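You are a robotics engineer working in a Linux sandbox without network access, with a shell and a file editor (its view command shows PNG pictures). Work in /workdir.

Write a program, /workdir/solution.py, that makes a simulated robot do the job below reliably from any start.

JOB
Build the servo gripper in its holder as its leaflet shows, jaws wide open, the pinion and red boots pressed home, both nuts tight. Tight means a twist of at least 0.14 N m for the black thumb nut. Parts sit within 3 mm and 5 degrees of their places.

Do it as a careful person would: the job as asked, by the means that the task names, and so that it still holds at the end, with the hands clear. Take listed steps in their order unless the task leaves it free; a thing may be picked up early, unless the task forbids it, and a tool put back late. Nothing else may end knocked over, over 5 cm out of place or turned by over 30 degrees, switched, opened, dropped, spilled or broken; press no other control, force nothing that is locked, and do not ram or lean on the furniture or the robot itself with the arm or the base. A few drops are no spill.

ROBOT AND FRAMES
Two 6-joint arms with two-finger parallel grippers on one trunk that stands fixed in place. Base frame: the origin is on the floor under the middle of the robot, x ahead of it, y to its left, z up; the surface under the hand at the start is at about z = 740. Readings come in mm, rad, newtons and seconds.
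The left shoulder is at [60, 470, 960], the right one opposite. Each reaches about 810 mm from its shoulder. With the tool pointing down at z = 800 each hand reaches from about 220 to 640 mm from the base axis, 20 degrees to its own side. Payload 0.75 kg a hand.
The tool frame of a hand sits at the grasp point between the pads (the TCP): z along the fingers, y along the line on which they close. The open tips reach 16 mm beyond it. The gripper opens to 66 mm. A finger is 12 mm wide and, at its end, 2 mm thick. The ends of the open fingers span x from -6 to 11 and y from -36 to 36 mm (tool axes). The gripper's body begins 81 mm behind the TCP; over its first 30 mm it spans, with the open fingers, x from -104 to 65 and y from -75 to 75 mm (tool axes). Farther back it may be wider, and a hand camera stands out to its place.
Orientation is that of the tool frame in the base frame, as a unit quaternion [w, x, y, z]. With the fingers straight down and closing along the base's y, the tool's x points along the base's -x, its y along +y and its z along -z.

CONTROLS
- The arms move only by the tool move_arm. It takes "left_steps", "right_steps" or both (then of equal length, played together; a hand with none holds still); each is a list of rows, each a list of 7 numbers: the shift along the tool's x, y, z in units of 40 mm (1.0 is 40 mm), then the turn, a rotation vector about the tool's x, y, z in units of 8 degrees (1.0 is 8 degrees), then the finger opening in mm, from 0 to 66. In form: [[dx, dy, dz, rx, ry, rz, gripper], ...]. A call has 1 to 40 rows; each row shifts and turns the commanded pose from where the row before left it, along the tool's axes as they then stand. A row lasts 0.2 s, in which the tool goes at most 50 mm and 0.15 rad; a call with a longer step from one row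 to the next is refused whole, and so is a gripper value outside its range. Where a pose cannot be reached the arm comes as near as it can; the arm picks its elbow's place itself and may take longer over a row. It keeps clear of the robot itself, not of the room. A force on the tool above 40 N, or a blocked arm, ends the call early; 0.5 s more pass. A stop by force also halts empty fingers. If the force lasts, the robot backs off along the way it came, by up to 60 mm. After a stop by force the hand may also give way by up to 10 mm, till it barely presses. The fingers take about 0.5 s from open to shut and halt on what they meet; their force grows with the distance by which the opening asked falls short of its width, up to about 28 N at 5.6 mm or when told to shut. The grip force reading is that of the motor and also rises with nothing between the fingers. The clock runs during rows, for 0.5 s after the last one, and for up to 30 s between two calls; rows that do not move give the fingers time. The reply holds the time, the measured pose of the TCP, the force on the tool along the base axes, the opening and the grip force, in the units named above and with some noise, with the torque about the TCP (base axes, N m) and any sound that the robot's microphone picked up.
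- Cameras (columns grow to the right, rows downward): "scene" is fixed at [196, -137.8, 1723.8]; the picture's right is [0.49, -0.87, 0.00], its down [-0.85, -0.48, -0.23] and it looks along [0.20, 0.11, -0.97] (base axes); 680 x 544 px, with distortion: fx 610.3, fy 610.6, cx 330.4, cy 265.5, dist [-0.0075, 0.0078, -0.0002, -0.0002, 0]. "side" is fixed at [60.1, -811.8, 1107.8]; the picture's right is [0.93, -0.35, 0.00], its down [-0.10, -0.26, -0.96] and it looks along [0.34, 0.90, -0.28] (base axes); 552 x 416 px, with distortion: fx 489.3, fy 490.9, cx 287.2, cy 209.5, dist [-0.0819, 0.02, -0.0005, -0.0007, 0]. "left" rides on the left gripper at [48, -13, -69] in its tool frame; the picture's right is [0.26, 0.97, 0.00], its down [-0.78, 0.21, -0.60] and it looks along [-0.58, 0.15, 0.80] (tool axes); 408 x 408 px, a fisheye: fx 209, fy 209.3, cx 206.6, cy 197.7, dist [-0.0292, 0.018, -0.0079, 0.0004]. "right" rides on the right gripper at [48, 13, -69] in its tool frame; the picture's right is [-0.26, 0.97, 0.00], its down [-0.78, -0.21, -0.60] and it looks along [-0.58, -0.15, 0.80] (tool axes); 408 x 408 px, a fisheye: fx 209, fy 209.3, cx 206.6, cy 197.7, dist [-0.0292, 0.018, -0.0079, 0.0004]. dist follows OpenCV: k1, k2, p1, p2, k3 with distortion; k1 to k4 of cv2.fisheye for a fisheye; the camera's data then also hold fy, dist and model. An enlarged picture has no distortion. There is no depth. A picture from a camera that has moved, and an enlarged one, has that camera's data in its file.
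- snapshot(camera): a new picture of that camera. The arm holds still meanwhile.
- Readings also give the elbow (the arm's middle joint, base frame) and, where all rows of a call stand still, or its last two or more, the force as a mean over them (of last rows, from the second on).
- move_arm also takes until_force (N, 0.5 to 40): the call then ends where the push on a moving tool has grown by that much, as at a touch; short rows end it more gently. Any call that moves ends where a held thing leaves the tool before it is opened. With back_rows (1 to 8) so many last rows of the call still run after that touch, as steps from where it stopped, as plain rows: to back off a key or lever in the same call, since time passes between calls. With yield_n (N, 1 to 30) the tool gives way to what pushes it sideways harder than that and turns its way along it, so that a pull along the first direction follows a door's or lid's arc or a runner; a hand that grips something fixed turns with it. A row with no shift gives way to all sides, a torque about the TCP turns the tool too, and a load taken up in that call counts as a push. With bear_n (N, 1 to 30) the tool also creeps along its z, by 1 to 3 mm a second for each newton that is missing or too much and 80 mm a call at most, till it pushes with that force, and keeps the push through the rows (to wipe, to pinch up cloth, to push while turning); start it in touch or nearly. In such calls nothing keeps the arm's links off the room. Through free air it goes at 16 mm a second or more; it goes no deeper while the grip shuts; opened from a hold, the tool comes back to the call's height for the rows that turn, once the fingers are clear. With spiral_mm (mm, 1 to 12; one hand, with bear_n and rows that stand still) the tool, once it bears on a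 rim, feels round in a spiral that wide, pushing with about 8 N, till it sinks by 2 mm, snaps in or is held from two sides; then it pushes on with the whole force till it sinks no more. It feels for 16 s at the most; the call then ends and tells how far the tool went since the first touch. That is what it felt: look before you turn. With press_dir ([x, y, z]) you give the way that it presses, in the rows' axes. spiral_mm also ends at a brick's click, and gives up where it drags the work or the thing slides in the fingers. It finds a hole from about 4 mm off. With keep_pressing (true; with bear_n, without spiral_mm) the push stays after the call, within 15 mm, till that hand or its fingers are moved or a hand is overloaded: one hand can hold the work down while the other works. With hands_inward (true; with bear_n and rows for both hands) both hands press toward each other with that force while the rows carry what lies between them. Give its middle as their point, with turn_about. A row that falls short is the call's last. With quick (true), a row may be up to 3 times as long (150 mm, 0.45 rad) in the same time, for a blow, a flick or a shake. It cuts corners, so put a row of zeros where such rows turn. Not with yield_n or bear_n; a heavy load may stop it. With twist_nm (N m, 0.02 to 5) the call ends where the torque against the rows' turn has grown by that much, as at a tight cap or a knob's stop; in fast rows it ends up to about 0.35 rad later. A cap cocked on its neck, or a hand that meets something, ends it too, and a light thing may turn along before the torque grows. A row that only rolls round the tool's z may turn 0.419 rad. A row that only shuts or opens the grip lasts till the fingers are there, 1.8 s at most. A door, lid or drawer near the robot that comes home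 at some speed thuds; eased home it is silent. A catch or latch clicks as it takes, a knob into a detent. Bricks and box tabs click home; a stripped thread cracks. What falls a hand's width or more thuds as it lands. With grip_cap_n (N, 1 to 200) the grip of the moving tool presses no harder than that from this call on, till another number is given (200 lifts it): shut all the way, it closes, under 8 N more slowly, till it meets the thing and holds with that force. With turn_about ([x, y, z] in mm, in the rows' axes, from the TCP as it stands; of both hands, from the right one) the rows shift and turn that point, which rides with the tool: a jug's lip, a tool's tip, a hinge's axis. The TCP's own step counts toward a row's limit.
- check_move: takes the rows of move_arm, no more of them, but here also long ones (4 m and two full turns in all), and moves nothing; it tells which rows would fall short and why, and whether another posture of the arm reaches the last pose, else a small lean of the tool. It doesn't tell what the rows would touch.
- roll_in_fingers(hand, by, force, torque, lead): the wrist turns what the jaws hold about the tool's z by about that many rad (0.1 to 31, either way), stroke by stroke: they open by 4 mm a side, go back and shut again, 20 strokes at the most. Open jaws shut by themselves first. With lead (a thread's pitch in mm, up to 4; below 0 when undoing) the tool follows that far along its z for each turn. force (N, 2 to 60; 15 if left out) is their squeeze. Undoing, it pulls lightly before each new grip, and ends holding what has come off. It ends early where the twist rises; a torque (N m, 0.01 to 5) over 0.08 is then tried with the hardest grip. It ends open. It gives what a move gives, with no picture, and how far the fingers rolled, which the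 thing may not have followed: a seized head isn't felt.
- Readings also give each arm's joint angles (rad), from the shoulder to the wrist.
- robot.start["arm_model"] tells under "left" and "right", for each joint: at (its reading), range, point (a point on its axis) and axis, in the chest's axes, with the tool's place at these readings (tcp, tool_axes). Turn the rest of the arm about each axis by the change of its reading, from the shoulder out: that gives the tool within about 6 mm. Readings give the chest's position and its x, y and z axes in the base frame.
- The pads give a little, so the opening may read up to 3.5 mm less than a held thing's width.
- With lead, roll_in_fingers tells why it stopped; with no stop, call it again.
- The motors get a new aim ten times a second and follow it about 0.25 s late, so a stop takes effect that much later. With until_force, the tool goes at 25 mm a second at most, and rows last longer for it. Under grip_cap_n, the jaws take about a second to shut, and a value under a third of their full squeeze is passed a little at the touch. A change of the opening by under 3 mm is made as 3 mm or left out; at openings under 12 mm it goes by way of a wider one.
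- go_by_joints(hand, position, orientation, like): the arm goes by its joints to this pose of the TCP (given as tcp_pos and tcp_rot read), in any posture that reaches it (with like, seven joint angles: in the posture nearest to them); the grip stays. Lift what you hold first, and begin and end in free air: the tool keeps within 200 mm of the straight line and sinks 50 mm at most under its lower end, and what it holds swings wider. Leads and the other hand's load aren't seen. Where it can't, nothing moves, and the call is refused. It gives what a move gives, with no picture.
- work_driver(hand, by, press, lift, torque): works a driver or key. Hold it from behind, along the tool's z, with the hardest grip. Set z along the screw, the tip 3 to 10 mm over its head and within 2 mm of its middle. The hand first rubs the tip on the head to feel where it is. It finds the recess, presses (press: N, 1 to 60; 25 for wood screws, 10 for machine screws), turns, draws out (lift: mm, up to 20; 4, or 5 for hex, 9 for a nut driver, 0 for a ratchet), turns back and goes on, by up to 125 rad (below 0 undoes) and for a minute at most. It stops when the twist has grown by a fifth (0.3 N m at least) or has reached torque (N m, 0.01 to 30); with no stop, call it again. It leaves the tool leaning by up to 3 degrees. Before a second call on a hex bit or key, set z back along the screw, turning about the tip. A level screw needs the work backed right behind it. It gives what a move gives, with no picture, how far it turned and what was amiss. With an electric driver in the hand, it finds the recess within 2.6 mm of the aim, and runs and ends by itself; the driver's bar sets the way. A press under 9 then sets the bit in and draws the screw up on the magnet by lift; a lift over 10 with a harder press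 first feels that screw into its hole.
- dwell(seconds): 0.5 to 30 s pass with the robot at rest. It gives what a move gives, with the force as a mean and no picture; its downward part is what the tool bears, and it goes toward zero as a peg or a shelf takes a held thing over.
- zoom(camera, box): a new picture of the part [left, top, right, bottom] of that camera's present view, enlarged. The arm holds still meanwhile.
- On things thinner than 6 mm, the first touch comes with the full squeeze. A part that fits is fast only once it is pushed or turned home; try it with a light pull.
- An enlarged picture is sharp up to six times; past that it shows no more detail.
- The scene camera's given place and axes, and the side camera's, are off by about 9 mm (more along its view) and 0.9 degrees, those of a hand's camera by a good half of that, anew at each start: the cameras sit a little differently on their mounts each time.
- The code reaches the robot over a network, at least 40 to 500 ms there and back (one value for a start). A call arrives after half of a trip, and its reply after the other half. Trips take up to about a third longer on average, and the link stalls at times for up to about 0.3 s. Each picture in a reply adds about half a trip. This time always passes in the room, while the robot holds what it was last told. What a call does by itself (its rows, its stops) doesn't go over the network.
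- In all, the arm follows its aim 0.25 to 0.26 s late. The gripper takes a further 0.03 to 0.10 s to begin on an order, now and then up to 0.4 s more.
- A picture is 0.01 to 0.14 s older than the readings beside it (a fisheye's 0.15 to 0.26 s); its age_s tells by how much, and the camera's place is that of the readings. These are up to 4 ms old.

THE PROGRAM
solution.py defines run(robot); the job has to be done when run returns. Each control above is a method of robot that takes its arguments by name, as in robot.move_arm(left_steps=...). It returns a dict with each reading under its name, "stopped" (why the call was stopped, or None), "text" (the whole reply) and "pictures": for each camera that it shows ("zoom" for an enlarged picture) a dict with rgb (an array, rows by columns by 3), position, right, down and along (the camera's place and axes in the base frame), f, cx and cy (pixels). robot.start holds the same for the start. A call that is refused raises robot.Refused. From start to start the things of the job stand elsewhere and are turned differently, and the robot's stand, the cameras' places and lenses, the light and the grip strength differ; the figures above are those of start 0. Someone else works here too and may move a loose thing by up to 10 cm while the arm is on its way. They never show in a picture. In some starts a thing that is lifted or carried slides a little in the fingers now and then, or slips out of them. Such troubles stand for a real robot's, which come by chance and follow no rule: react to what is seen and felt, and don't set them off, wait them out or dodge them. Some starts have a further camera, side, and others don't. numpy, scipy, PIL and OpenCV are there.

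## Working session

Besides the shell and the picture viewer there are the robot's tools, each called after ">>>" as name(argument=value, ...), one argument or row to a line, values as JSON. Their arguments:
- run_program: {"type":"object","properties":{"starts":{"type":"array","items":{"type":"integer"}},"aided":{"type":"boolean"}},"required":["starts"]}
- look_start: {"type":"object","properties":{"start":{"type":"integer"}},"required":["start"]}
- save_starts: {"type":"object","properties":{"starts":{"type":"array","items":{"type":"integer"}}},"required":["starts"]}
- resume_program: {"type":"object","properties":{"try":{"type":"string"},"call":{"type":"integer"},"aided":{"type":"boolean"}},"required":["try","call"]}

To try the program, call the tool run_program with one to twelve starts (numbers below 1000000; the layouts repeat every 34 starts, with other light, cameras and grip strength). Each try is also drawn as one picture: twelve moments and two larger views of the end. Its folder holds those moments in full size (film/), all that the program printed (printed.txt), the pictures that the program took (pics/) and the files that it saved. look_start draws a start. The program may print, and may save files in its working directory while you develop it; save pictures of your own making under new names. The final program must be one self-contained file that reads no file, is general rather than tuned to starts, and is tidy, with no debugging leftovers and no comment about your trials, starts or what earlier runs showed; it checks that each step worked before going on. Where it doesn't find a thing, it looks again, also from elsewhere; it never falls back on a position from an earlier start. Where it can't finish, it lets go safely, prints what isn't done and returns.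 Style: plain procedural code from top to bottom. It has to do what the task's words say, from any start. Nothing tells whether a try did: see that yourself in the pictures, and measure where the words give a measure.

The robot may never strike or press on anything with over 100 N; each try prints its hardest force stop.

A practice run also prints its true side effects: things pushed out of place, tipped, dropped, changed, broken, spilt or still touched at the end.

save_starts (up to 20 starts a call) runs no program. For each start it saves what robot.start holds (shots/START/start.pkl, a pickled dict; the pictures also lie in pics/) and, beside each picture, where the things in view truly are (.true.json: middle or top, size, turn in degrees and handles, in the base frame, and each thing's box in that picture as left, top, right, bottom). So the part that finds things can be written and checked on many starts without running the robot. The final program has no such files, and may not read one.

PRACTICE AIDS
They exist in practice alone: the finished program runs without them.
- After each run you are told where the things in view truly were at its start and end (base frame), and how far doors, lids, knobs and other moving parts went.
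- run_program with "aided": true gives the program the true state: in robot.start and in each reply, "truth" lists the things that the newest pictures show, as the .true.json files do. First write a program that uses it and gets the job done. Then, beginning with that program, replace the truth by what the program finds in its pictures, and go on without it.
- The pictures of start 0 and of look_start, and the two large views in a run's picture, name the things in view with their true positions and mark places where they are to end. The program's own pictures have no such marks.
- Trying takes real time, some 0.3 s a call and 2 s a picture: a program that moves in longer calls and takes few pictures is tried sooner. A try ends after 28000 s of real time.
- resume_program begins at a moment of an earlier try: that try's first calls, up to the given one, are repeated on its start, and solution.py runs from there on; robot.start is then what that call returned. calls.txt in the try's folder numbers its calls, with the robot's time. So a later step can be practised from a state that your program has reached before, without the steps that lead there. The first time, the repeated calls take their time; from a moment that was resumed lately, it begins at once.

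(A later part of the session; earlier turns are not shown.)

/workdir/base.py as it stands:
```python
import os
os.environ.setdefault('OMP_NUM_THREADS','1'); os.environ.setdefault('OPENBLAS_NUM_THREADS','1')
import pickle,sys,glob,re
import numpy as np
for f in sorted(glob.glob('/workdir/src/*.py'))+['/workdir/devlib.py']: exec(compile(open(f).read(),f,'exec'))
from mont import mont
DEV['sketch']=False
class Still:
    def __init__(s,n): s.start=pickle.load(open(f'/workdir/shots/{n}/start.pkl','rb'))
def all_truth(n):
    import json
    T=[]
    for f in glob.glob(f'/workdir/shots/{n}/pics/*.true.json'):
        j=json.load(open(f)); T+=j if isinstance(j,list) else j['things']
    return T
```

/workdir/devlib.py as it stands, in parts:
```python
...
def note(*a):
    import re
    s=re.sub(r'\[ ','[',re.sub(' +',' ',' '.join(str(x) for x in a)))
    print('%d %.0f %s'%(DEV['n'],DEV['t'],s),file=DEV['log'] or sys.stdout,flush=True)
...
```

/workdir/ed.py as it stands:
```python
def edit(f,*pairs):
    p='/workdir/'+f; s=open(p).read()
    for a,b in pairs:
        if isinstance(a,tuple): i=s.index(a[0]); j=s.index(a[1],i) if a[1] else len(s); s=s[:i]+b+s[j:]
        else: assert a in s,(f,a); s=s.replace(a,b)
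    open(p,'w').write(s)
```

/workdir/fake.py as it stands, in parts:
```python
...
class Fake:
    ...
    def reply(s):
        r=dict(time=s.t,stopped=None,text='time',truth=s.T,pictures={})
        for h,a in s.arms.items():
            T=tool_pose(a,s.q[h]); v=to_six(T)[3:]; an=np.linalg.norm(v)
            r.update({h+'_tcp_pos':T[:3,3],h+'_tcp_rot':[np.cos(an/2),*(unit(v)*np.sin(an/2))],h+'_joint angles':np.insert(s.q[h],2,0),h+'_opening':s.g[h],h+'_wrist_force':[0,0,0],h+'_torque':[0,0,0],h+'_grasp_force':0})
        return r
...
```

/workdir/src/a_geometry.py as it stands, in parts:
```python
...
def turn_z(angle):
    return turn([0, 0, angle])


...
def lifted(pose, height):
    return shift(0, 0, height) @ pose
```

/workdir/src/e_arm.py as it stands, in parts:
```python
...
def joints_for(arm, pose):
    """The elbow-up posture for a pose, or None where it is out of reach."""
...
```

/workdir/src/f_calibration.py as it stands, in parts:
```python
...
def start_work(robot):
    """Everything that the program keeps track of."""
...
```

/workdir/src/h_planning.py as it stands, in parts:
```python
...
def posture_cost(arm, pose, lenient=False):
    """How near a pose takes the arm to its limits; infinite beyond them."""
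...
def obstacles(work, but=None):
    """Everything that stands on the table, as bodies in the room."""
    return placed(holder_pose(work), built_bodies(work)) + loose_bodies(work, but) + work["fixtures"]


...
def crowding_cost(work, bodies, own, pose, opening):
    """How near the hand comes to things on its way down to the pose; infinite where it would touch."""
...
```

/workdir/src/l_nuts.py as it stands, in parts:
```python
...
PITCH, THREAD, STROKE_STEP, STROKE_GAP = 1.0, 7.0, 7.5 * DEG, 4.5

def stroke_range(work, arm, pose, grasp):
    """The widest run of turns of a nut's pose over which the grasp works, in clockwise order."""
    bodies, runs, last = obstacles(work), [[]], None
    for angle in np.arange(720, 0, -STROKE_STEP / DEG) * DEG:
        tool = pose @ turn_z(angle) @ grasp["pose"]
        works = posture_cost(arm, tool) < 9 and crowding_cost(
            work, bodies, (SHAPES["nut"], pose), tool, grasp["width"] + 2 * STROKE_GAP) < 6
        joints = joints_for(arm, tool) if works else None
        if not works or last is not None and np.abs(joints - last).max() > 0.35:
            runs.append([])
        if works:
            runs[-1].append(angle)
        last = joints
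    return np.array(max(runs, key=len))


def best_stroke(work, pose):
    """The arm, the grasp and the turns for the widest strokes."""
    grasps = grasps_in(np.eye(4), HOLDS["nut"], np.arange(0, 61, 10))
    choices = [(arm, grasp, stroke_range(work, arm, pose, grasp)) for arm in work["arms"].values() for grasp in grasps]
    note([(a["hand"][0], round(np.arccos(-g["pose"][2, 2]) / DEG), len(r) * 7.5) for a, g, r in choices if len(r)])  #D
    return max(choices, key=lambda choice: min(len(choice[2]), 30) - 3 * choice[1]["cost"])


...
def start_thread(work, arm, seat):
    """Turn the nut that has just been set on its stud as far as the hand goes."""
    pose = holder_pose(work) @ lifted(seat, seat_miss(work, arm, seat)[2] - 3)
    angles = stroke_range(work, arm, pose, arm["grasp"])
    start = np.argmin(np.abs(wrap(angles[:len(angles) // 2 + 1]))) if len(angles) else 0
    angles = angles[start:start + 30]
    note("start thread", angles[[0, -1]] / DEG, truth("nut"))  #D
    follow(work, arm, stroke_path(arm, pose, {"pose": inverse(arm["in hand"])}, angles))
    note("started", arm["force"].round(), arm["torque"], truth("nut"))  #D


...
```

```bash
cd /workdir; sed -i "s/r=dict(time=s.t,stopped=None,/r=dict(time=s.t,heard='snap',stopped=None,/" fake.py; timeout 550 python fake.py 14 2>&1 | tail -30; grep 'STEP\|plan\|thread\|END\|Trace' /tmp/fake/log.txt | cut -c1-150
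```

```text
LIMIT [ 0.67  0.89  0.78  0.22  1.6  -6.52]
LIMIT [ 0.67  0.89  0.78  0.22  1.59 -6.41]
LIMIT [ 0.67  0.89  0.79  0.22  1.59 -6.29]
LIMIT [ 0.67  0.89  0.79  0.21  1.59 -6.18]
LIMIT [ 0.68  0.88  0.79  0.21  1.58 -6.06]
LIMIT [ 0.68  0.88  0.8   0.21  1.58 -5.94]
LIMIT [ 0.68  0.88  0.8   0.21  1.58 -5.83]
LIMIT [ 0.68  0.88  0.81  0.2   1.57 -5.71]
LIMIT [ 0.68  0.88  0.81  0.2   1.57 -5.6 ]
LIMIT [ 0.68  0.87  0.81  0.2   1.57 -5.48]
LIMIT [ 0.68  0.87  0.81  0.19  1.56 -5.37]
LIMIT [ 0.68  0.87  0.82  0.19  1.56 -5.25]
LIMIT [ 0.69  0.87  0.82  0.19  1.56 -5.13]
LIMIT [ 0.69  0.86  0.82  0.18  1.56 -5.02]
LIMIT [ 0.69  0.86  0.83  0.18  1.55 -4.9 ]
LIMIT [ 0.69  0.86  0.83  0.18  1.55 -4.79]
LIMIT [ 0.69  0.86  0.83  0.17  1.55 -4.67]
LIMIT [ 0.69  0.85  0.84  0.17  1.55 -4.56]
LIMIT [ 0.69  0.85  0.84  0.17  1.54 -4.44]
LIMIT [ 0.69  0.85  0.84  0.16  1.54 -4.32]
LIMIT [ 0.7   0.85  0.85  0.16  1.54 -4.21]
LIMIT [ 0.7   0.84  0.85  0.16  1.53 -4.09]
LIMIT [ 0.7   0.84  0.85  0.15  1.53 -3.98]
LIMIT [ 0.7   0.84  0.86  0.15  1.53 -3.86]
LIMIT [ 0.7   0.84  0.86  0.15  1.52 -3.74]
LIMIT [ 0.7   0.84  0.86  0.14  1.52 -3.63]
LIMIT [ 0.7   0.83  0.87  0.14  1.51 -3.51]
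LIMIT [ 0.7   0.83  0.87  0.14  1.51 -3.4 ]
LIMIT [ 0.71  0.83  0.88  0.13  1.51 -3.28]
LIMIT [ 0.71  0.83  0.88  0.13  1.5  -3.17]
28 50 plan servo seat 2.1 direct 2.1 best 2.1 left at [0. 0. 32.] z [0. 0.17 -0.98] x [-0. 0.98 0.17] None
64 95 STEP servo True [([360.0, 112.0, 761.0], 131.0, 0, [740.0, 782.0]), ([360.0, 112.0, 761.0], 131.0, 0, [740.0, 782.0]), ([360.0, 112.0, 761.0], 1
64 95 plan plate seat 0.5 direct 0.5 best 0.5 left at [15. 0. 8.] z [-0.09 0. -1. ] x [-1. 0. 0.09] None
101 135 STEP plate True [([572.0, 236.0, 746.0], -72.0, 0, [740.0, 752.0]), ([572.0, 236.0, 746.0], -72.0, 0, [740.0, 752.0]), ([572.0, 236.0, 746.0],
101 135 plan pinion seat 0.0 direct 2.8 best 2.8 right at [0. 0. 19.] z [0.64 0. -0.77] x [-0.77 0. -0.64] None
133 167 STEP pinion True [([593.0, -17.0, 752.0], -53.0, 0, [740.0, 765.0]), ([593.0, -17.0, 752.0], -53.0, 0, [740.0, 765.0]), ([593.0, -17.0, 752.0]
133 167 plan rack seat 0.2 direct 0.2 best 0.2 left at [0. 0. 25.] z [0.26 0. -0.97] x [0.97 0. 0.26] None
133 167 plan rack seat 0.2 direct 0.2 best 0.2 left at [0. 0. 25.] z [0.26 0. -0.97] x [0.97 0. 0.26] None
165 206 STEP rack True [([386.0, 210.0, 765.0], 66.0, 0, [740.0, 790.0]), ([309.0, 242.0, 765.0], -158.0, 0, [740.0, 790.0]), ([386.0, 210.0, 765.0], 
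165 206 plan rack seat 0.0 direct 0.0 best 0.0 left at [0. 0. 24.] z [0. 0. -1.] x [-1. 0. -0.] None
199 249 STEP rack True [([386.0, 210.0, 765.0], 66.0, 0, [740.0, 790.0]), ([309.0, 242.0, 765.0], -158.0, 0, [740.0, 790.0]), ([386.0, 210.0, 765.0], 
199 249 plan cover seat 1.0 direct 1.8 best 1.8 left at [0. 27. 4.] z [-0. -0.17 -0.98] x [-0. -0.98 0.17] None
234 287 STEP cover True [([314.0, -43.0, 744.0], -63.0, 0, [740.0, 748.0]), ([314.0, -43.0, 744.0], -63.0, 0, [740.0, 748.0]), ([314.0, -43.0, 744.0],
234 287 plan nut seat 0.1 direct 0.4 best 0.4 left at [0. 0. 10.] z [0.42 0. -0.91] x [0.91 0. 0.42] None
234 287 plan nut seat 0.1 direct 0.1 best 0.1 left at [0. 0. 9.] z [0.26 0. -0.97] x [-0.97 0. -0.26] None
261 315 start thread [360. 232.5] [([403.0, -60.0, 748.0], -95.0, 0, [740.0, 756.0]), ([304.0, 183.0, 748.0], -126.0, 0, [740.0, 756.0]), ([403.0, -60
282 356 STEP nut True [([403.0, -60.0, 748.0], -95.0, 0, [740.0, 756.0]), ([304.0, 183.0, 748.0], -126.0, 0, [740.0, 756.0]), ([403.0, -60.0, 748.0], 
282 356 plan nut seat 0.0 direct 0.4 best 0.4 left at [0. 0. 10.] z [0.42 0. -0.91] x [0.91 0. 0.42] None
306 381 start thread [622.5 517.5] [([403.0, -60.0, 748.0], -95.0, 0, [740.0, 756.0]), ([304.0, 183.0, 748.0], -126.0, 0, [740.0, 756.0]), ([403.0, -6
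330 453 STEP nut True [([403.0, -60.0, 748.0], -95.0, 0, [740.0, 756.0]), ([304.0, 183.0, 748.0], -126.0, 0, [740.0, 756.0]), ([403.0, -60.0, 748.0], 
330 453 plan boot seat 0.2 direct 3.0 best 3.0 left at [0. 0. 14.] z [0.82 0. -0.57] x [0.57 0. 0.82] None
330 453 plan boot seat 0.2 direct inf best 6.0 right at [-3. 0. 12.] z [-0.87 -0.5 -0. ] x [0.5 -0.87 0. ] [264. -5.]
366 494 STEP boot True [([276.0, 82.0, 749.0], 151.0, 90, [740.0, 759.0]), ([529.0, -28.0, 749.0], 174.0, 90, [740.0, 759.0]), ([276.0, 82.0, 749.0], 
366 494 plan boot seat 0.0 direct inf best 6.0 right at [-3. 0. 12.] z [-0.87 -0.5 -0. ] x [0.5 -0.87 0. ] [264. -5.]
388 528 plan boot seat 0.0 direct 2.5 best 2.5 left at [0. 0. 14.] z [-0.82 0. -0.57] x [-0.57 0. 0.82] None
424 573 STEP boot True [([276.0, 82.0, 749.0], 151.0, 90, [740.0, 759.0]), ([529.0, -28.0, 749.0], 174.0, 90, [740.0, 759.0]), ([276.0, 82.0, 749.0], 
426 579 END cpu 11
```

```bash
cd /workdir; cat > /tmp/e1.py <<'EOF'
from ed import edit
edit('src/l_nuts.py',
 (('def stroke_range','def best_stroke'),'''def stroke_runs(work, arm, pose, grasp, count):
    """Of so many clockwise steps of a nut's pose, the unbroken runs over which the grasp works."""
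    bodies, runs, last = obstacles(work), [[]], None
    for angle in -np.arange(count) * STROKE_STEP:
        tool = pose @ turn_z(angle) @ grasp["pose"]
        works = posture_cost(arm, tool) < 6 and crowding_cost(
            work, bodies, (SHAPES["nut"], pose), tool, grasp["width"] + 2 * STROKE_GAP) < 6
        joints = joints_for(arm, tool) if works else None
        if not works or last is not None and np.abs(joints - last).max() > 0.35:
            runs.append([])
        if works:
            runs[-1].append(angle)
        last = joints
    return runs


def stroke_range(work, arm, pose, grasp):
    return np.array(max(stroke_runs(work, arm, pose, grasp, 96), key=len))


'''),
 (('''    angles = stroke_range(work, arm, pose, arm["grasp"])
    start''','''    note("start thread"'''),'''    angles = np.array(stroke_runs(work, arm, lifted(pose, 3), arm["grasp"], 30)[0] or [0, -STROKE_STEP])
'''))
EOF
python /tmp/e1.py; timeout 550 python fake.py 14 2>&1 | tail -3; grep 'thread\|END\|Trace\|left at\|right at' /tmp/fake/log.txt | grep -v plan| cut -c1-150; python -c "
from base import *
w=start_work(Still(3)); print(w['arms']['left']['limits'])"
```

```text
261 315 start thread [0. -127.5] [([403.0, -60.0, 748.0], -95.0, 0, [740.0, 756.0]), ([304.0, 183.0, 748.0], -126.0, 0, [740.0, 756.0]), ([403.0, -60.
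268 324 left at [0. 0. 9.] z [0.17 0. -0.98] x [-0.98 0. -0.17] [-307.5 -480. ]
306 381 start thread [0. -75.] [([403.0, -60.0, 748.0], -95.0, 0, [740.0, 756.0]), ([304.0, 183.0, 748.0], -126.0, 0, [740.0, 756.0]), ([403.0, -60.0,
313 389 left at [0. 0. 8.] z [0. 0. -1.] x [-1. 0. -0.] [-360. -532.5]
424 551 END cpu 10
[[-3.05  3.05]
 [-1.82  1.22]
 [ 0.03  3.11]
 [-3.05  3.05]
 [-1.83  2.2 ]
 [-3.05  3.05]]
```

>>> run_program(
  starts=[3,14,0,9],
  aided=true,
)

```text
start 3: the program ran to its end; ended at 94 s after 62 calls; force stops 0; side effects: none; picture: runs/025_start3/film.png
truly, at the start (base frame, mm): gripper servo middle [372.0, 76.0, 761.0], turned -143.0 degrees; guide plate middle [597.0, -35.0, 746.0], turned -62.0 degrees; gripper cover middle [371.0, 242.0, 744.0], turned 56.0 degrees; rack jaw middle [595.0, 208.0, 765.0], turned -149.0 degrees; rack jaw middle [428.0, -77.0, 765.0], turned -157.0 degrees; pinion middle [314.0, -39.0, 752.0], turned -87.0 degrees; finger boot middle [421.0, 164.0, 749.0], turned -95.0 degrees; black thumb nut middle [304.0, 151.0, 748.0], turned -122.0 degrees; finger boot middle [513.0, 234.0, 749.0], turned 177.0 degrees; black thumb nut middle [452.0, 77.0, 748.0], turned 27.0 degrees; battery middle [336.0, -175.0, 747.0], turned -93.0 degrees; battery middle [378.0, -175.0, 747.0], turned -86.0 degrees; yellow gear motor middle [455.0, -175.0, 751.0], turned -90.0 degrees; rover wheel middle [456.0, -255.0, 771.0], turned 0.0 degrees; bumper middle [353.0, -285.0, 749.0], turned -96.0 degrees; gripper housing middle [535.0, 95.0, 778.0], turned -90.0 degrees
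truly, at the end (base frame, mm): gripper servo middle [373.0, 76.0, 761.0], turned -137.0 degrees; guide plate middle [597.0, -35.0, 746.0], turned -62.0 degrees; gripper cover middle [371.0, 242.0, 744.0], turned 56.0 degrees; rack jaw middle [595.0, 208.0, 765.0], turned -149.0 degrees; rack jaw middle [428.0, -77.0, 765.0], turned -157.0 degrees; pinion middle [314.0, -39.0, 752.0], turned -87.0 degrees; finger boot middle [421.0, 164.0, 749.0], turned -95.0 degrees; black thumb nut middle [304.0, 151.0, 748.0], turned -122.0 degrees; finger boot middle [513.0, 234.0, 749.0], turned 177.0 degrees; black thumb nut middle [452.0, 77.0, 748.0], turned 27.0 degrees; gripper housing middle [535.0, 95.0, 778.0], turned -90.0 degrees; battery middle [378.0, -175.0, 747.0], turned -86.0 degrees; battery middle [336.0, -175.0, 747.0], turned -93.0 degrees; yellow gear motor middle [455.0, -175.0, 751.0], turned -90.0 degrees; spacer sleeve middle [360.0, -470.0, 754.0], turned 90.0 degrees; spacer sleeve middle [366.0, -420.0, 754.0], turned 90.0 degrees

start 14: the program ran to its end; ended at 109 s after 77 calls; force stops 0; side effects: claw servo is still touched; picture: runs/025_start14/film.png
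truly, at the start (base frame, mm): gripper servo middle [360.0, 112.0, 761.0], turned 131.0 degrees; guide plate middle [572.0, 236.0, 746.0], turned -72.0 degrees; gripper cover middle [314.0, -43.0, 744.0], turned -63.0 degrees; rack jaw middle [386.0, 210.0, 765.0], turned 66.0 degrees; rack jaw middle [309.0, 242.0, 765.0], turned -158.0 degrees; pinion middle [593.0, -17.0, 752.0], turned -53.0 degrees; finger boot middle [276.0, 82.0, 749.0], turned 151.0 degrees; black thumb nut middle [403.0, -60.0, 748.0], turned -95.0 degrees; finger boot middle [529.0, -28.0, 749.0], turned 174.0 degrees; black thumb nut middle [304.0, 183.0, 748.0], turned -126.0 degrees; battery middle [286.0, -175.0, 747.0], turned -93.0 degrees; battery middle [328.0, -175.0, 747.0], turned -86.0 degrees; yellow gear motor middle [405.0, -175.0, 751.0], turned -90.0 degrees; rover wheel middle [406.0, -255.0, 771.0], turned 0.0 degrees; bumper middle [303.0, -285.0, 749.0], turned -96.0 degrees; gripper housing middle [485.0, 95.0, 778.0], turned -90.0 degrees
truly, at the end (base frame, mm): gripper servo middle [486.0, 84.0, 793.0], turned -90.0 degrees; guide plate middle [572.0, 236.0, 746.0], turned -72.0 degrees; gripper cover middle [314.0, -43.0, 744.0], turned -63.0 degrees; rack jaw middle [386.0, 210.0, 765.0], turned 66.0 degrees; rack jaw middle [309.0, 242.0, 765.0], turned -158.0 degrees; pinion middle [593.0, -17.0, 752.0], turned -53.0 degrees; finger boot middle [276.0, 82.0, 749.0], turned 151.0 degrees; black thumb nut middle [403.0, -60.0, 748.0], turned -95.0 degrees; finger boot middle [529.0, -28.0, 749.0], turned 174.0 degrees; black thumb nut middle [304.0, 183.0, 748.0], turned -126.0 degrees; gripper housing middle [485.0, 95.0, 778.0], turned -90.0 degrees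; leaflet middle [744.0, 58.0, 873.0], turned -89.0 degrees; spacer sleeve middle [310.0, -470.0, 754.0], turned 90.0 degrees; yellow gear motor middle [405.0, -175.0, 751.0], turned -90.0 degrees; spacer sleeve middle [316.0, -420.0, 754.0], turned 90.0 degrees; controller deck middle [546.0, -196.0, 750.0], turned -93.0 degrees

start 0: the program ran to its end; ended at 204 s after 128 calls; force stops 0; side effects: claw guide is still touched; picture: runs/025_start0/film.png
truly, at the start (base frame, mm): gripper servo middle [381.0, 93.0, 761.0], turned -78.0 degrees; guide plate middle [519.0, 86.0, 746.0], turned 10.0 degrees; gripper cover middle [408.0, -231.0, 744.0], turned 125.0 degrees; rack jaw middle [321.0, -243.0, 765.0], turned -106.0 degrees; rack jaw middle [290.0, 56.0, 765.0], turned -135.0 degrees; pinion middle [393.0, -153.0, 752.0], turned -139.0 degrees; finger boot middle [578.0, -190.0, 749.0], turned 178.0 degrees; black thumb nut middle [414.0, -97.0, 748.0], turned -86.0 degrees; finger boot middle [503.0, -173.0, 749.0], turned 71.0 degrees; black thumb nut middle [594.0, -50.0, 748.0], turned -105.0 degrees; yellow gear motor middle [405.0, -325.0, 751.0], turned -90.0 degrees; battery middle [328.0, -325.0, 747.0], turned -86.0 degrees; battery middle [286.0, -325.0, 747.0], turned -93.0 degrees; rover wheel middle [406.0, -405.0, 771.0], turned 0.0 degrees; gripper housing middle [485.0, -55.0, 778.0], turned -90.0 degrees; bumper middle [303.0, -435.0, 749.0], turned -96.0 degrees
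truly, at the end (base frame, mm): gripper servo middle [484.0, -65.0, 769.0], turned -90.0 degrees; guide plate middle [485.0, -55.0, 793.0], turned -90.0 degrees; gripper cover middle [408.0, -231.0, 744.0], turned 125.0 degrees; rack jaw middle [321.0, -243.0, 765.0], turned -106.0 degrees; rack jaw middle [290.0, 56.0, 765.0], turned -135.0 degrees; pinion middle [393.0, -153.0, 752.0], turned -139.0 degrees; finger boot middle [578.0, -190.0, 749.0], turned 178.0 degrees; black thumb nut middle [414.0, -97.0, 748.0], turned -86.0 degrees; finger boot middle [503.0, -173.0, 749.0], turned 71.0 degrees; black thumb nut middle [594.0, -50.0, 748.0], turned -105.0 degrees; gripper housing middle [485.0, -55.0, 778.0], turned -90.0 degrees; leaflet middle [741.0, -65.0, 873.0], turned -90.0 degrees; bumper middle [303.0, -435.0, 749.0], turned -96.0 degrees; spacer sleeve middle [310.0, -520.0, 754.0], turned 90.0 degrees; rover wheel middle [406.0, -405.0, 771.0], turned 0.0 degrees; spacer sleeve middle [316.0, -570.0, 754.0], turned 90.0 degrees

start 9: the program ran to its end; ended at 509 s after 361 calls; force stops 0; side effects: claw housing is still touched; picture: runs/025_start9/film.png
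truly, at the start (base frame, mm): gripper servo middle [579.0, -124.0, 761.0], turned -145.0 degrees; guide plate middle [544.0, 72.0, 746.0], turned 151.0 degrees; gripper cover middle [495.0, -210.0, 744.0], turned -172.0 degrees; rack jaw middle [375.0, -97.0, 765.0], turned -10.0 degrees; rack jaw middle [386.0, -223.0, 765.0], turned -54.0 degrees; pinion middle [279.0, 22.0, 752.0], turned 161.0 degrees; finger boot middle [350.0, -40.0, 749.0], turned -122.0 degrees; black thumb nut middle [302.0, -113.0, 748.0], turned 18.0 degrees; finger boot middle [337.0, 51.0, 749.0], turned 146.0 degrees; black thumb nut middle [255.0, -61.0, 748.0], turned 167.0 degrees; rover wheel middle [406.0, -405.0, 771.0], turned 0.0 degrees; yellow gear motor middle [405.0, -325.0, 751.0], turned -90.0 degrees; controller deck middle [546.0, -346.0, 750.0], turned -93.0 degrees; battery middle [328.0, -325.0, 747.0], turned -86.0 degrees; rover chassis middle [480.0, -570.0, 780.0], turned -90.0 degrees; bumper middle [303.0, -435.0, 749.0], turned -96.0 degrees
truly, at the end (base frame, mm): gripper servo middle [486.0, -64.0, 769.0], turned -90.0 degrees; guide plate middle [486.0, -54.0, 792.0], turned 90.0 degrees; gripper cover middle [460.0, -186.0, 744.0], turned -119.0 degrees; rack jaw middle [492.0, -66.0, 814.0], turned -90.0 degrees; rack jaw middle [480.0, -41.0, 814.0], turned 90.0 degrees; pinion middle [486.0, -54.0, 798.0], turned 180.0 degrees; finger boot middle [350.0, -40.0, 749.0], turned -122.0 degrees; black thumb nut middle [302.0, -113.0, 748.0], turned 18.0 degrees; finger boot middle [337.0, 51.0, 749.0], turned 146.0 degrees; black thumb nut middle [255.0, -61.0, 748.0], turned 167.0 degrees; gripper housing middle [486.0, -54.0, 778.0], turned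 -90.0 degrees; leaflet middle [732.0, -64.0, 873.0], turned -87.0 degrees; yellow gear motor middle [405.0, -325.0, 751.0], turned -90.0 degrees; battery middle [328.0, -325.0, 747.0], turned -86.0 degrees; controller deck middle [546.0, -346.0, 750.0], turned -93.0 degrees; battery middle [286.0, -325.0, 747.0], turned -93.0 degrees
```

```bash
cd /workdir; for d in runs/025_*; do echo == $d; grep 'STEP\|END\|Trace\|Error\|FAILED\|TEXT' $d/log.txt | cut -c1-170; done
```

```text
== runs/025_start0
95 148 STEP servo True [([484.0, -66.0, 769.0], -90.0, 0, [748.0, 790.0])] [([485.0, -55.0, 778.0], -90.0, 0, [744.0, 813.0])]
128 204 STEP plate False [([485.0, -55.0, 793.0], -90.0, 1, [785.0, 800.0])] [([485.0, -55.0, 778.0], -90.0, 0, [744.0, 813.0])]
128 204 END cpu 23
== runs/025_start14
77 109 STEP servo False [([486.0, 84.0, 793.0], -90.0, 1, [772.0, 814.0])] [([485.0, 95.0, 778.0], -90.0, 0, [744.0, 813.0])]
77 109 END cpu 21
== runs/025_start3
61 93 TEXT stopped in row 5 (left hand): the held thing left the tool; the commanded pose is now the measured one
62 93 PICK FAILED servo [([373.0, 76.0, 761.0], -137.0, 0, [740.0, 782.0])]
62 93 STEP servo False [([373.0, 76.0, 761.0], -137.0, 0, [740.0, 782.0])] [([535.0, 95.0, 778.0], -90.0, 0, [744.0, 813.0])]
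62 93 END cpu 19
== runs/025_start9
106 172 STEP servo True [([485.0, -64.0, 769.0], -90.0, 0, [748.0, 790.0])] [([485.0, -55.0, 778.0], -90.0, 0, [744.0, 813.0])]
156 249 STEP plate True [([486.0, -55.0, 792.0], 89.0, 0, [785.0, 798.0])] [([485.0, -55.0, 778.0], -90.0, 0, [744.0, 813.0])]
196 303 TEXT heard: snap
203 310 STEP pinion True [([486.0, -54.0, 798.0], 180.0, 0, [785.0, 810.0])] [([485.0, -55.0, 778.0], -90.0, 0, [744.0, 813.0])]
277 393 STEP rack True [([492.0, -67.0, 814.0], -89.0, 0, [789.0, 839.0]), ([386.0, -223.0, 765.0], -54.0, 0, [740.0, 790.0])] [([485.0, -55.0, 778.0], -90.0, 0, [744.0, 
325 459 STEP rack True [([492.0, -66.0, 814.0], -90.0, 0, [789.0, 839.0]), ([480.0, -41.0, 814.0], 90.0, 0, [789.0, 839.0])] [([485.0, -55.0, 778.0], -90.0, 0, [744.0, 81
336 478 TEXT stopped in row 7 (right hand): the held thing left the tool; the commanded pose is now the measured one
361 509 STEP cover False [([460.0, -186.0, 744.0], -119.0, 180, [740.0, 748.0])] [([486.0, -54.0, 778.0], -90.0, 0, [744.0, 813.0])]
361 509 END cpu 37
```

```bash
cd /workdir; f(){ grep -v 'cal miss\|  try\| try\|candid\|fixt\|CHECK\|SURVEY' runs/$1/log.txt | sed -n "/$2/,\$p" | cut -c1-190; }; echo == 14; f 025_start14 'plan servo'; echo == 0; f 025_start0 'plan plate'; echo == 3;  f 025_start3 'plan servo'
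```

```text
== 14
52 68 plan servo seat 2.1 direct 2.1 best 2.1 left at [0. 0. 31.] z [0. 0.09 -1. ] x [-0. 1. 0.09] None
54 83 refine left found 0.63 n 290 surprise 1.1 [-0.3 -0.5 -1.5 0.3 -0.2 -0.2]
54 83 part servo [-0.3 -0.9 0. ] -0.2 z -0.2
56 86 sink 14 [-0.9 0.2 0.4] [-0.5 0.2 0. ] [-2. 2. 3.]
57 87 sink 5 [-0.4 0.4 0.9] [-0.5 -0.1 -0.1] [-1. 1. 4.]
58 88 sink 0 [-0.7 0.9 -1.7] [-0.4 0. -0.1] [2. -2. 4.]
59 88 refine left found 0.57 n 287 surprise 1.7 [0.4 0.5 -1. 0.1 0.4 0. ]
59 88 part servo [0.1 -0.1 0. ] 0.0 z -0.4
60 90 gripped 38.9 40 [([360.0, 112.0, 761.0], 131.0, 0, [740.0, 783.0])]
60 90 slip [-0.8 1. 0.7 0.2 0.2 0.1]
62 92 in hand found 0.61 n 229 [-0.1 0.3 -0.3 -0. 0.2 -0.1]
65 102 in hand found 0.55 n 228 [0.2 -0. -0.2 0. -0. 0.2]
66 102 refine left found 0.58 n 460 surprise 2.2 [1.8 1.2 1.3 0. -0.2 -0. ]
67 103 sink 11 [2.4 -1. 1.1] [-0.7 -0.4 -0.2] [-4. 4. 2.]
68 103 in hand found 0.51 n 228 [-0.2 -0.1 0.2 -0.1 0.1 -0.1]
69 103 refine left found 0.64 n 471 surprise 0.4 [0.2 0.1 -0. -0.1 0. -0. ]
70 105 sink 5 [0.1 0.1 0. ] [-0.4 0.2 0. ] [3. -1. 2.]
70 105  aim [1.28 -0.97] [-0.4 0.2 0. ] h 5.0
71 105  aim [0.04 0.02] [-0.2 0.5 0. ] h 4.5
72 107 peck (0, 0) 3.5 [0.6 0.8 -2.3 0.3 0.4 -0.1] [-2. 3. 3.]
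73 108 peck (0, 0) 6.5 [0.9 0.5 -3.1 0.3 0.4 -0.1] [-1. 2. 5.]
75 108 in hand found 0.48 n 228 [0.2 -0.1 -0.6 0.2 -0.2 0.1]
76 108 refine left found 0.63 n 518 surprise 0.4 [-0. 0.2 -0. -0.1 0. 0.1]
76 108 entered [0.7 0.4 23.1 0.2 0.5 -0.3]
77 109 sink 18.139660784025402 [-0.6 0.9 -4.7] [-0.4 0.2 0.4] [-3. 3. 9.]
77 109 lowered [0.9 0.6 22.9 0.2 0.4 -0.4] [-3.2 2.8 9.4]
77 109 STEP servo False [([486.0, 84.0, 793.0], -90.0, 1, [772.0, 814.0])] [([485.0, 95.0, 778.0], -90.0, 0, [744.0, 813.0])]
77 109 END cpu 21
== 0
95 148 plan plate seat 0.6 direct 2.4 best 2.4 left at [30. 0. 10.] z [-0.5 0. -0.87] x [-0.87 0. 0.5 ] None
99 163 refine left found 0.60 n 617 surprise 0.1 [-0.8 0.1 0.2 -0.1 0. 0. ]
99 163 part plate [-0.7 0.2 0. ] 0.0 z 0.1
101 167 sink 14 [1. 0.7 0.9] [0.2 -0. 0. ] [-1. 2. 4.]
102 168 sink 5 [-1. 0.1 -1.2] [0.1 0.8 0.3] [2. -0. 4.]
103 169 sink 0 [0.7 -1.7 1.4] [-0.3 0.4 0.1] [-5. 6. 4.]
104 169 refine left found 0.55 n 1113 surprise 0.1 [0.1 -0.3 0.3 0. 0.1 -0. ]
104 169 part plate [0.1 -0.1 0. ] 0.0 z 0.1
105 172 gripped 48.1 49.2 [([520.0, 86.0, 747.0], 9.0, 0, [740.0, 753.0])]
105 172 slip [0.4 0.3 -0.9 0.3 -0.6 -0.5]
107 174 in hand found 0.54 n 1057 [0.8 0.1 -0.1 -0.5 0.3 0.2]
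111 186 in hand found 0.60 n 1089 [0.1 -0. -0.1 0. -0.1 0. ]
112 186 refine left found 0.00 n 0 surprise 0.0 [0. 0. 0. 0. 0. 0.]
113 189 sink 11 [-0.9 -0.5 -0.7] [-0.5 -0.2 0.1] [-11. 9. 1.]
114 189 in hand found 0.59 n 1056 [-0. -0. 0. 0. -0. 0.]
115 189 refine left found 0.00 n 0 surprise 0.0 [0. 0. 0. 0. 0. 0.]
116 192 sink 5 [-1.8 1.3 -3.5] [-0.1 0.1 0.2] [1. -1. 3.]
116 192  aim [-0.49 0.09] [-0.1 0.1 0.2] h 8.5
117 193  aim [-0.26 0. ] [-0.5 -0.3 0.3] h 1.9
118 194  aim [-0.25 0.06] [-0.5 -0.3 0.3] h 1.1
119 195 peck (0, 0) 3.5 [-0. -0.1 -1.3 -0.5 0.7 -0.4] [-13. 12. 1.]
120 196 peck (0, 0) 6.5 [-0.1 -0.9 -5.3 -0.8 0.7 -0.3] [-12. 10. 1.]
122 196 in hand found 0.59 n 1053 [0. -0. -0. 0. -0. 0.]
123 196 refine left found 0.00 n 0 surprise 0.0 [0. 0. 0. 0. 0. 0.]
123 196 entered [-0.1 -0.9 22.7 -0.8 0.8 -0.3]
124 199 sink 17.712236665712794 [-0.4 0.7 -1.6] [-0.8 -0.6 0.6] [-4. 5. 4.]
125 200 sink 12.712236665712794 [0.3 -0.7 1.2] [-1.1 -0.9 0.3] [-9. 8. 3.]
126 201 sink 7.712236665712794 [0.5 0.1 -0.9] [-0.9 -1.1 0.4] [-5. 5. 3.]
127 203 sink 2.712236665712794 [0.3 -0.6 0.3] [-1.1 -1.2 0.4] [-13. 12. 2.]
128 204 sink -2.287763334287206 [-0. 0.2 -4.2] [-0.9 -1. 0.6] [-3. 2. 6.]
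128 204 lowered [0.2 0. 1.9 -1. 0.9 -0.6] [-2.6 2.5 5.7]
128 204 STEP plate False [([485.0, -55.0, 793.0], -90.0, 1, [785.0, 800.0])] [([485.0, -55.0, 778.0], -90.0, 0, [744.0, 813.0])]
128 204 END cpu 23
== 3
52 70 plan servo seat 2.3 direct 2.5 best 2.5 left at [0. 0. 33.] z [0. 0.34 -0.94] x [-0. -0.94 -0.34] None
54 85 refine left found 0.66 n 330 surprise 1.9 [1.3 -0. -1.1 -0.4 -0.1 -0.1]
54 85 part servo [0.5 0.7 0. ] -0.2 z -0.3
56 88 sink 14 [0.6 -0.8 0.7] [-0.3 -0.3 -0.1] [-1. 1. 4.]
57 89 sink 5 [0.9 -1.4 1.1] [-0.6 -0.4 0. ] [-3. 2. 4.]
58 90 sink 0 [-0.3 0.5 -0.6] [-0.1 -0.1 0.2] [-2. 1. 4.]
59 90 refine left found 0.62 n 291 surprise 1.7 [0.1 -0.4 -0.6 -0.4 -0.2 -0. ]
59 90 part servo [-0.3 0.2 0. ] -0.0 z -0.4
60 91 gripped 39.0 40 [([373.0, 76.0, 761.0], -143.0, 0, [740.0, 783.0])]
60 91 slip [1.5 -0.6 -0.9 -0.1 0. -0. ]
61 93 TEXT stopped in row 5 (left hand): the held thing left the tool; the commanded pose is now the measured one
62 93 in hand found 0.14 n 255 [1.6 0.7 1.2 0. 0.4 0.1]
62 93 PICK FAILED servo [([373.0, 76.0, 761.0], -137.0, 0, [740.0, 782.0])]
62 93 STEP servo False [([373.0, 76.0, 761.0], -137.0, 0, [740.0, 782.0])] [([535.0, 95.0, 778.0], -90.0, 0, [744.0, 813.0])]
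62 93 END cpu 19
```

```bash
cd /workdir; f(){ grep -v 'cal miss\|  try\| try\|candid\|fixt\|CHECK\|SURVEY' runs/$1/log.txt | sed -n "/$2/,\$p" | cut -c1-170; }; f 025_start9 'plan servo' | grep -v ' aim\|refine\|sink' | head -150
```

```text
50 77 plan servo seat 2.1 direct inf best 4.8 right at [0. 0. 28.] z [-0.34 0. -0.94] x [0.94 0. -0.34] [305. -210.]
52 98 part servo [0.5 0.3 0. ] -0.0 z -0.2
57 103 part servo [-0.2 -0.1 0. ] 0.3 z -0.1
58 106 gripped 18.8 20 [([578.0, -124.0, 761.0], -145.0, 0, [740.0, 783.0])]
58 106 slip [-0.7 -1.1 -1.4 0.2 -0.2 -0.1]
60 108 in hand found 0.55 n 234 [0. -0.1 0.3 0.1 -0.1 -0.3]
63 115 in hand found 0.60 n 233 [0.9 0. 2. -0.2 -0.2 0.3]
68 122 opened [-0.2 0.1 -0.1] [-2. -1. -2.]
69 123 drawn off [-1.1 -1.3 -2.7] [2. 2. -7.]
70 125 plan servo seat 2.1 direct 2.1 best 2.1 right at [0. 0. 32.] z [0. 0.26 -0.97] x [-0. 0.97 0.26] None
73 131 part servo [0. -0. 0.] 0.1 z -0.4
78 137 part servo [-0.1 -0.2 0. ] -0.0 z -0.4
79 139 gripped 38.9 40 [([302.0, -211.0, 761.0], 124.0, 0, [740.0, 783.0])]
79 139 slip [-0.4 -0.4 -1.6 -0. -0.6 0.1]
81 141 in hand found 0.72 n 191 [-0.1 -0.1 0.5 -0.3 -0.1 -0.3]
84 150 in hand found 0.61 n 189 [-0.7 0.1 1.3 0.4 -1.2 0.4]
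87 152 in hand found 0.62 n 190 [0.2 0.1 -0.3 -0.1 1.4 -0. ]
92 158 peck (0, 0) 3.5 [0.6 -0.1 -3.1 0.2 -0.9 -0.4] [1. 1. 3.]
94 158 in hand found 0.65 n 189 [0.2 -0.3 -0.6 -0.2 -0. -0.2]
95 158 entered [0.7 -0.3 22.5 0.2 -1.1 -0.3]
100 166 lowered [-0.1 0.3 -1.4 0.2 -1.3 0. ] [-2.2 -3.1 3.7]
102 169 opened [-0. 0.1 0. ] [4. 5. -1.]
103 170 drawn off [1.3 2.1 0.7] [8. 7. -5.]
106 172 STEP servo True [([485.0, -64.0, 769.0], -90.0, 0, [748.0, 790.0])] [([485.0, -55.0, 778.0], -90.0, 0, [744.0, 813.0])]
106 172 plan plate seat 0.6 direct 3.3 best 3.3 left at [30. 0. 10.] z [-0.5 0. -0.87] x [-0.87 0. 0.5 ] None
110 190 part plate [1.1 0.2 0. ] 0.0 z 0.1
115 196 part plate [0.2 -0.1 0. ] 0.1 z 0.2
116 199 gripped 48.1 49.2 [([545.0, 72.0, 746.0], 152.0, 0, [740.0, 753.0])]
116 199 slip [-1. 0.6 0.4 -0.2 -0.4 -0.1]
118 201 in hand found 0.52 n 1081 [0.5 0.1 -0.3 0.3 -0. -0.2]
122 215 in hand found 0.58 n 1126 [0. 0. 0.3 -0.1 -2.3 0.2]
125 217 in hand found 0.56 n 1089 [-0. -0. -0. -0. -0. 0.]
140 234 peck (0, 0) 3.5 [1.1 0.2 -2.4 -2.2 2. -0. ] [-6. 5. 1.]
141 235 peck (0, 0) 6.5 [0.8 -0.2 -3.6 -2.3 2. -0. ] [2. -1. 3.]
143 235 in hand found 0.55 n 1089 [0. 0. -0. 0. -0.1 0. ]
144 235 entered [0.8 -0.2 24.4 -2.2 2.1 -0.1]
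150 244 lowered [1.1 1.3 0.6 -0.4 1.6 -0.7] [-3.4 4.1 8.2]
152 246 opened [-0.2 0.1 -0.1] [-4. 3. -1.]
153 247 drawn off [-0.1 0.3 -1.3] [14. -12. -5.]
156 249 STEP plate True [([486.0, -55.0, 792.0], 89.0, 0, [785.0, 798.0])] [([485.0, -55.0, 778.0], -90.0, 0, [744.0, 813.0])]
156 249 plan pinion seat 0.1 direct 0.1 best 0.1 right at [0. 0. 17.] z [0.26 0. -0.97] x [-0.97 0. -0.26] None
159 260 part pinion [-0.6 0.4 0. ] 29.9 z 0.2
160 260 part pinion [0.2 -0.1 0. ] 0.0 z 0.8
165 269 part pinion [-0.2 0.2 0. ] -0.1 z -0.1
166 271 gripped 10.7 12 [([278.0, 23.0, 753.0], 161.0, 0, [740.0, 765.0])]
166 271 slip [0.4 -0.7 0.2 0.9 -0.3 -0.3]
168 273 in hand found 0.50 n 86 [0.3 0.3 -0.2 1.5 0.8 -0.5]
171 278 in hand found 0.49 n 84 [-0.3 -0.2 0.6 0.2 0.5 0.6]
174 280 in hand found 0.46 n 84 [-0.2 -0.1 0.2 -0.1 0.1 0.5]
189 296 peck (0, 0) 3.5 [0.3 -1.5 -2.6 -1.7 -0.4 0.8] [-1. -1. 4.]
190 297 peck (0, 0) 6.5 [0.6 -1.5 -4. -1.7 -0.5 0.7] [0. 0. 4.]
192 297 in hand found 0.53 n 85 [0.5 0.3 -0.9 -1.2 -1. -1. ]
193 297 entered [0.4 -2.1 1.5 -1.5 0.9 2. ]
194 300 lowered [-0.8 -0.5 1.3 -0.5 0.5 0.4] [-2.6 -3.8 7.5]
195 302 pressed 8 [-1. -0.3 46.4] [-1.3 -2.6 12.5] ''
196 303 TEXT heard: snap
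196 303 pressed 12 [-0.5 -0.6 45.5] [-4.5 -5.1 17.3] 'snap'
197 303 in hand found 0.55 n 86 [0.2 -0. -0.2 -0.1 0.9 -0.2]
197 303 after press [-0.1 -1. 0.2 -1.2 -0.2 0.6]
199 307 opened [0. 0. -0.] [3. 3. 0.]
200 308 drawn off [0.7 0.9 0.4] [7. 6. -5.]
203 310 STEP pinion True [([486.0, -54.0, 798.0], 180.0, 0, [785.0, 810.0])] [([485.0, -55.0, 778.0], -90.0, 0, [744.0, 813.0])]
203 310 plan rack seat 0.1 direct 0.1 best 0.1 right at [0. 0. 25.] z [-0.17 0. -0.98] x [-0.98 0. 0.17] None
203 310 plan rack seat 0.1 direct 0.1 best 0.1 right at [0. 0. 25.] z [-0.17 0. -0.98] x [0.98 0. -0.17] None
205 315 part rack [-0.4 0.2 0. ] -0.0 z 0.0
210 321 part rack [-0.1 0.1 0. ] -0.0 z 0.1
211 323 gripped 14.8 16 [([375.0, -99.0, 765.0], -10.0, 0, [740.0, 790.0]), ([386.0, -223.0, 765.0], -54.0, 0, [740.0, 790.0])]
211 323 slip [-0.3 2.1 -2.8 -0.5 -0.4 0.1]
213 325 in hand found 0.61 n 241 [0.1 0.1 -0.1 -0.6 -0.2 0.3]
216 331 in hand found 0.60 n 243 [0. 0. 0. 0. 0.1 -0.1]
219 334 in hand found 0.61 n 239 [-0. 0.1 -0. -0.1 -0. -0.1]
232 348 peck (0, 0) 3.5 [1. -0.1 -1.1 -1.1 -0.4 0.2] [-12. -10. 5.]
233 349 peck (0, 0) 6.5 [1.2 0.6 -1.1 -1.1 -0.3 0.2] [-9. -7. 8.]
234 350 peck (0, 0) 10.0 [0.9 1.1 -1.4 -1.1 -0.3 0.3] [1. -0. 12.]
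237 352 in hand found 0.61 n 240 [-0. -0. 0. 0.1 0.4 0.1]
241 357 peck (0, 0) 3.5 [-0.5 -0.9 -1. -1. 0.3 0.4] [-6. -6. 5.]
242 358 peck (0, 0) 6.5 [-0.8 -0.5 -1.2 -0.9 0.3 0.4] [-11. -11. 8.]
243 359 peck (0, 0) 10.0 [-0.8 0.6 -1.4 -0.8 0.4 0.3] [-0. -2. 12.]
246 361 in hand found 0.61 n 242 [0. 0. -0. -0. 0.3 0. ]
255 370 peck (0.7, 0) 3.5 [1. 0.1 -1.7 -0.2 -0.4 0.4] [-1. -1. 4.]
256 372 peck (0.7, 0) 6.5 [1. 0.1 -2.1 -0.2 -0.4 0.4] [-5. -4. 6.]
257 373 peck (0.7, 0) 10.0 [0.8 0.3 -2.3 -0.3 -0.5 0.4] [-13. -11. 7.]
260 375 in hand found 0.60 n 241 [0. -0. 0. 0. 0. -0.]
264 379 peck (-0.7, 0) 3.5 [-1.2 -1.3 -0.5 -0.9 0.1 -0.1] [-12. -10. 5.]
265 381 peck (-0.7, 0) 6.5 [-0.9 -1.2 -1.2 -0.9 0.1 -0.1] [-10. -10. 10.]
266 382 peck (-0.7, 0) 10.0 [0.1 -0.4 -3.4 -1.2 -0.1 -0.2] [-12. -10. 9.]
268 382 in hand found 0.57 n 258 [0.4 0. -0.4 -0.2 4.2 0.1]
269 382 entered [-1.6 -0.4 5.7 -1. 4.1 -0.5]
271 386 lowered [-0.8 -0.1 0.4 0.8 1.5 -0.1] [-6.9 -6.1 8.2]
273 390 opened [0.5 0.6 -0.2] [-6. -4. 0.]
274 391 drawn off [1. 0. 0.1] [13. 11. -2.]
277 393 STEP rack True [([492.0, -67.0, 814.0], -89.0, 0, [789.0, 839.0]), ([386.0, -223.0, 765.0], -54.0, 0, [740.0, 790.0])] [([485.0, -55.0, 778.0], -90.0, 0, [744.0, 
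277 393 plan rack seat 0.5 direct 0.5 best 0.5 right at [0. 0. 26.] z [0.42 0. -0.91] x [0.91 0. 0.42] None
280 404 part rack [0.1 0.3 0. ] -0.3 z 0.2
285 410 part rack [0. 0. 0.] -0.1 z 0.4
286 412 gripped 14.8 16 [([492.0, -67.0, 814.0], -89.0, 0, [789.0, 839.0]), ([386.0, -223.0, 765.0], -54.0, 0, [740.0, 790.0])]
286 412 slip [0. 0.2 -0.8 -0.1 -0. 0.2]
288 414 in hand found 0.51 n 182 [0.6 0. 0.3 0.5 0.9 0.2]
291 425 in hand found 0.53 n 182 [-0. -0.1 -0. 0.1 -0. 0. ]
294 428 in hand found 0.54 n 182 [-0. 0.1 -0. -0.1 0. -0. ]
299 433 peck (0, 0) 3.5 [0.2 0.9 -2.1 -0.6 -0.4 -0.4] [-12. -9. 2.]
300 435 peck (0, 0) 6.5 [0.2 0.8 -2.2 -0.6 -0.4 -0.4] [-4. -4. 5.]
301 436 peck (0, 0) 10.0 [-0.2 1.7 -2.7 -0.8 -0.3 -0.5] [5. 3. 8.]
304 438 in hand found 0.52 n 180 [0.3 -0.1 0.2 0.3 0.2 0.5]
313 448 peck (0, 0) 3.5 [1.6 -0.4 -1.8 -1.4 -0.3 0.1] [3. 3. 4.]
314 449 peck (0, 0) 6.5 [2.3 -0.8 -4.7 -1.6 -0.5 0.1] [-0. 1. 3.]
316 449 in hand found 0.53 n 180 [0. -0. 0. 0. 0. -0.]
317 449 entered [2.6 -0.9 4.2 -1.6 -0.5 0. ]
319 453 lowered [-0.4 0.9 0.1 -1.3 0.2 -0.1] [-9.8 -8.4 6.6]
321 456 opened [0. 0. 0.] [-1. -1. -0.]
322 457 drawn off [2.3 1.6 3.6] [1. 1. -7.]
325 459 STEP rack True [([492.0, -66.0, 814.0], -90.0, 0, [789.0, 839.0]), ([480.0, -41.0, 814.0], 90.0, 0, [789.0, 839.0])] [([485.0, -55.0, 778.0], -90.0, 0, [744.0, 81
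325 459 plan cover seat 1.0 direct 2.5 best 2.5 right at [0. 27. 3.] z [0. 0. -1.] x [-0. -1. -0.] None
327 464 part cover [0.4 -0. 0. ] -0.2 z 0.1
332 470 part cover [-0.1 0.1 0. ] -0.0 z -0.1
333 472 gripped 35.1 36 [([497.0, -209.0, 744.0], -171.0, 0, [740.0, 748.0])]
333 472 slip [-0.2 -2.4 -0. 0.8 0.4 -0.1]
335 474 in hand found 0.84 n 129 [0.7 0.1 0.3 0.7 0. -0.9]
336 478 TEXT stopped in row 7 (right hand): the held thing left the tool; the commanded pose is now the measured one
339 488 in hand found 0.11 n 103 [2.3 0.4 0.3 0.1 -1.7 0.3]
342 490 in hand found 0.07 n 100 [-0. 0.4 0.3 -0.2 -0.4 0.3]
356 505 peck (0, 0) 3.5 [1.5 -0.2 -4.2 -0.6 -0.8 0. ] [7. 7. 7.]
358 505 in hand found 0.08 n 100 [0.2 -0.1 -0.1 -0.2 0.3 -0. ]
359 505 entered [1.4 -0.1 12.1 -0.5 -0.7 0.1]
361 509 lowered [0.3 0.6 12.3 -0.5 -0.5 0.1] [-8. -9.5 13.9]
361 509 STEP cover False [([460.0, -186.0, 744.0], -119.0, 180, [740.0, 748.0])] [([486.0, -54.0, 778.0], -90.0, 0, [744.0, 813.0])]
361 509 END cpu 37
```

```bash
cd /workdir; ls runs/025_start9/film runs/025_start9/pics | head -40; ls runs/025_start9/pics | wc -l; grep -n '' runs/025_start9/calls.txt | sed -n '333,340p' | cut -c1-200; ls runs/025_start9/pics | grep '^33[3-9]\|^34'
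```

```text
runs/025_start9/film:
00_0s.png
01_29s.png
02_56s.png
03_83s.png
04_110s.png
05_141s.png
06_167s.png
07_215s.png
08_269s.png
09_334s.png
10_412s.png
11_509s.png

runs/025_start9/pics:
000_left.json
000_left.png
000_right.json
000_right.png
000_scene.json
000_scene.png
000_side.json
000_side.png
004_zoom.json
004_zoom.png
005_zoom.json
005_zoom.png
006_zoom.json
006_zoom.png
009_zoom.json
009_zoom.png
010_zoom.json
010_zoom.png
012_zoom.json
012_zoom.png
015_zoom.json
015_zoom.png
017_zoom.json
017_zoom.png
020_zoom.json
252
333:333 472.3 s move_arm
334:334 474.3 s move_arm
335:335 474.6 s zoom
336:336 477.6 s move_arm
337:337 486.4 s move_arm
338:338 488.0 s move_arm
339:339 488.3 s zoom
340:340 488.8 s zoom
333_zoom.json
333_zoom.png
334_zoom.json
334_zoom.png
342_zoom.json
342_zoom.png
344_zoom.json
344_zoom.png
345_zoom.json
345_zoom.png
```

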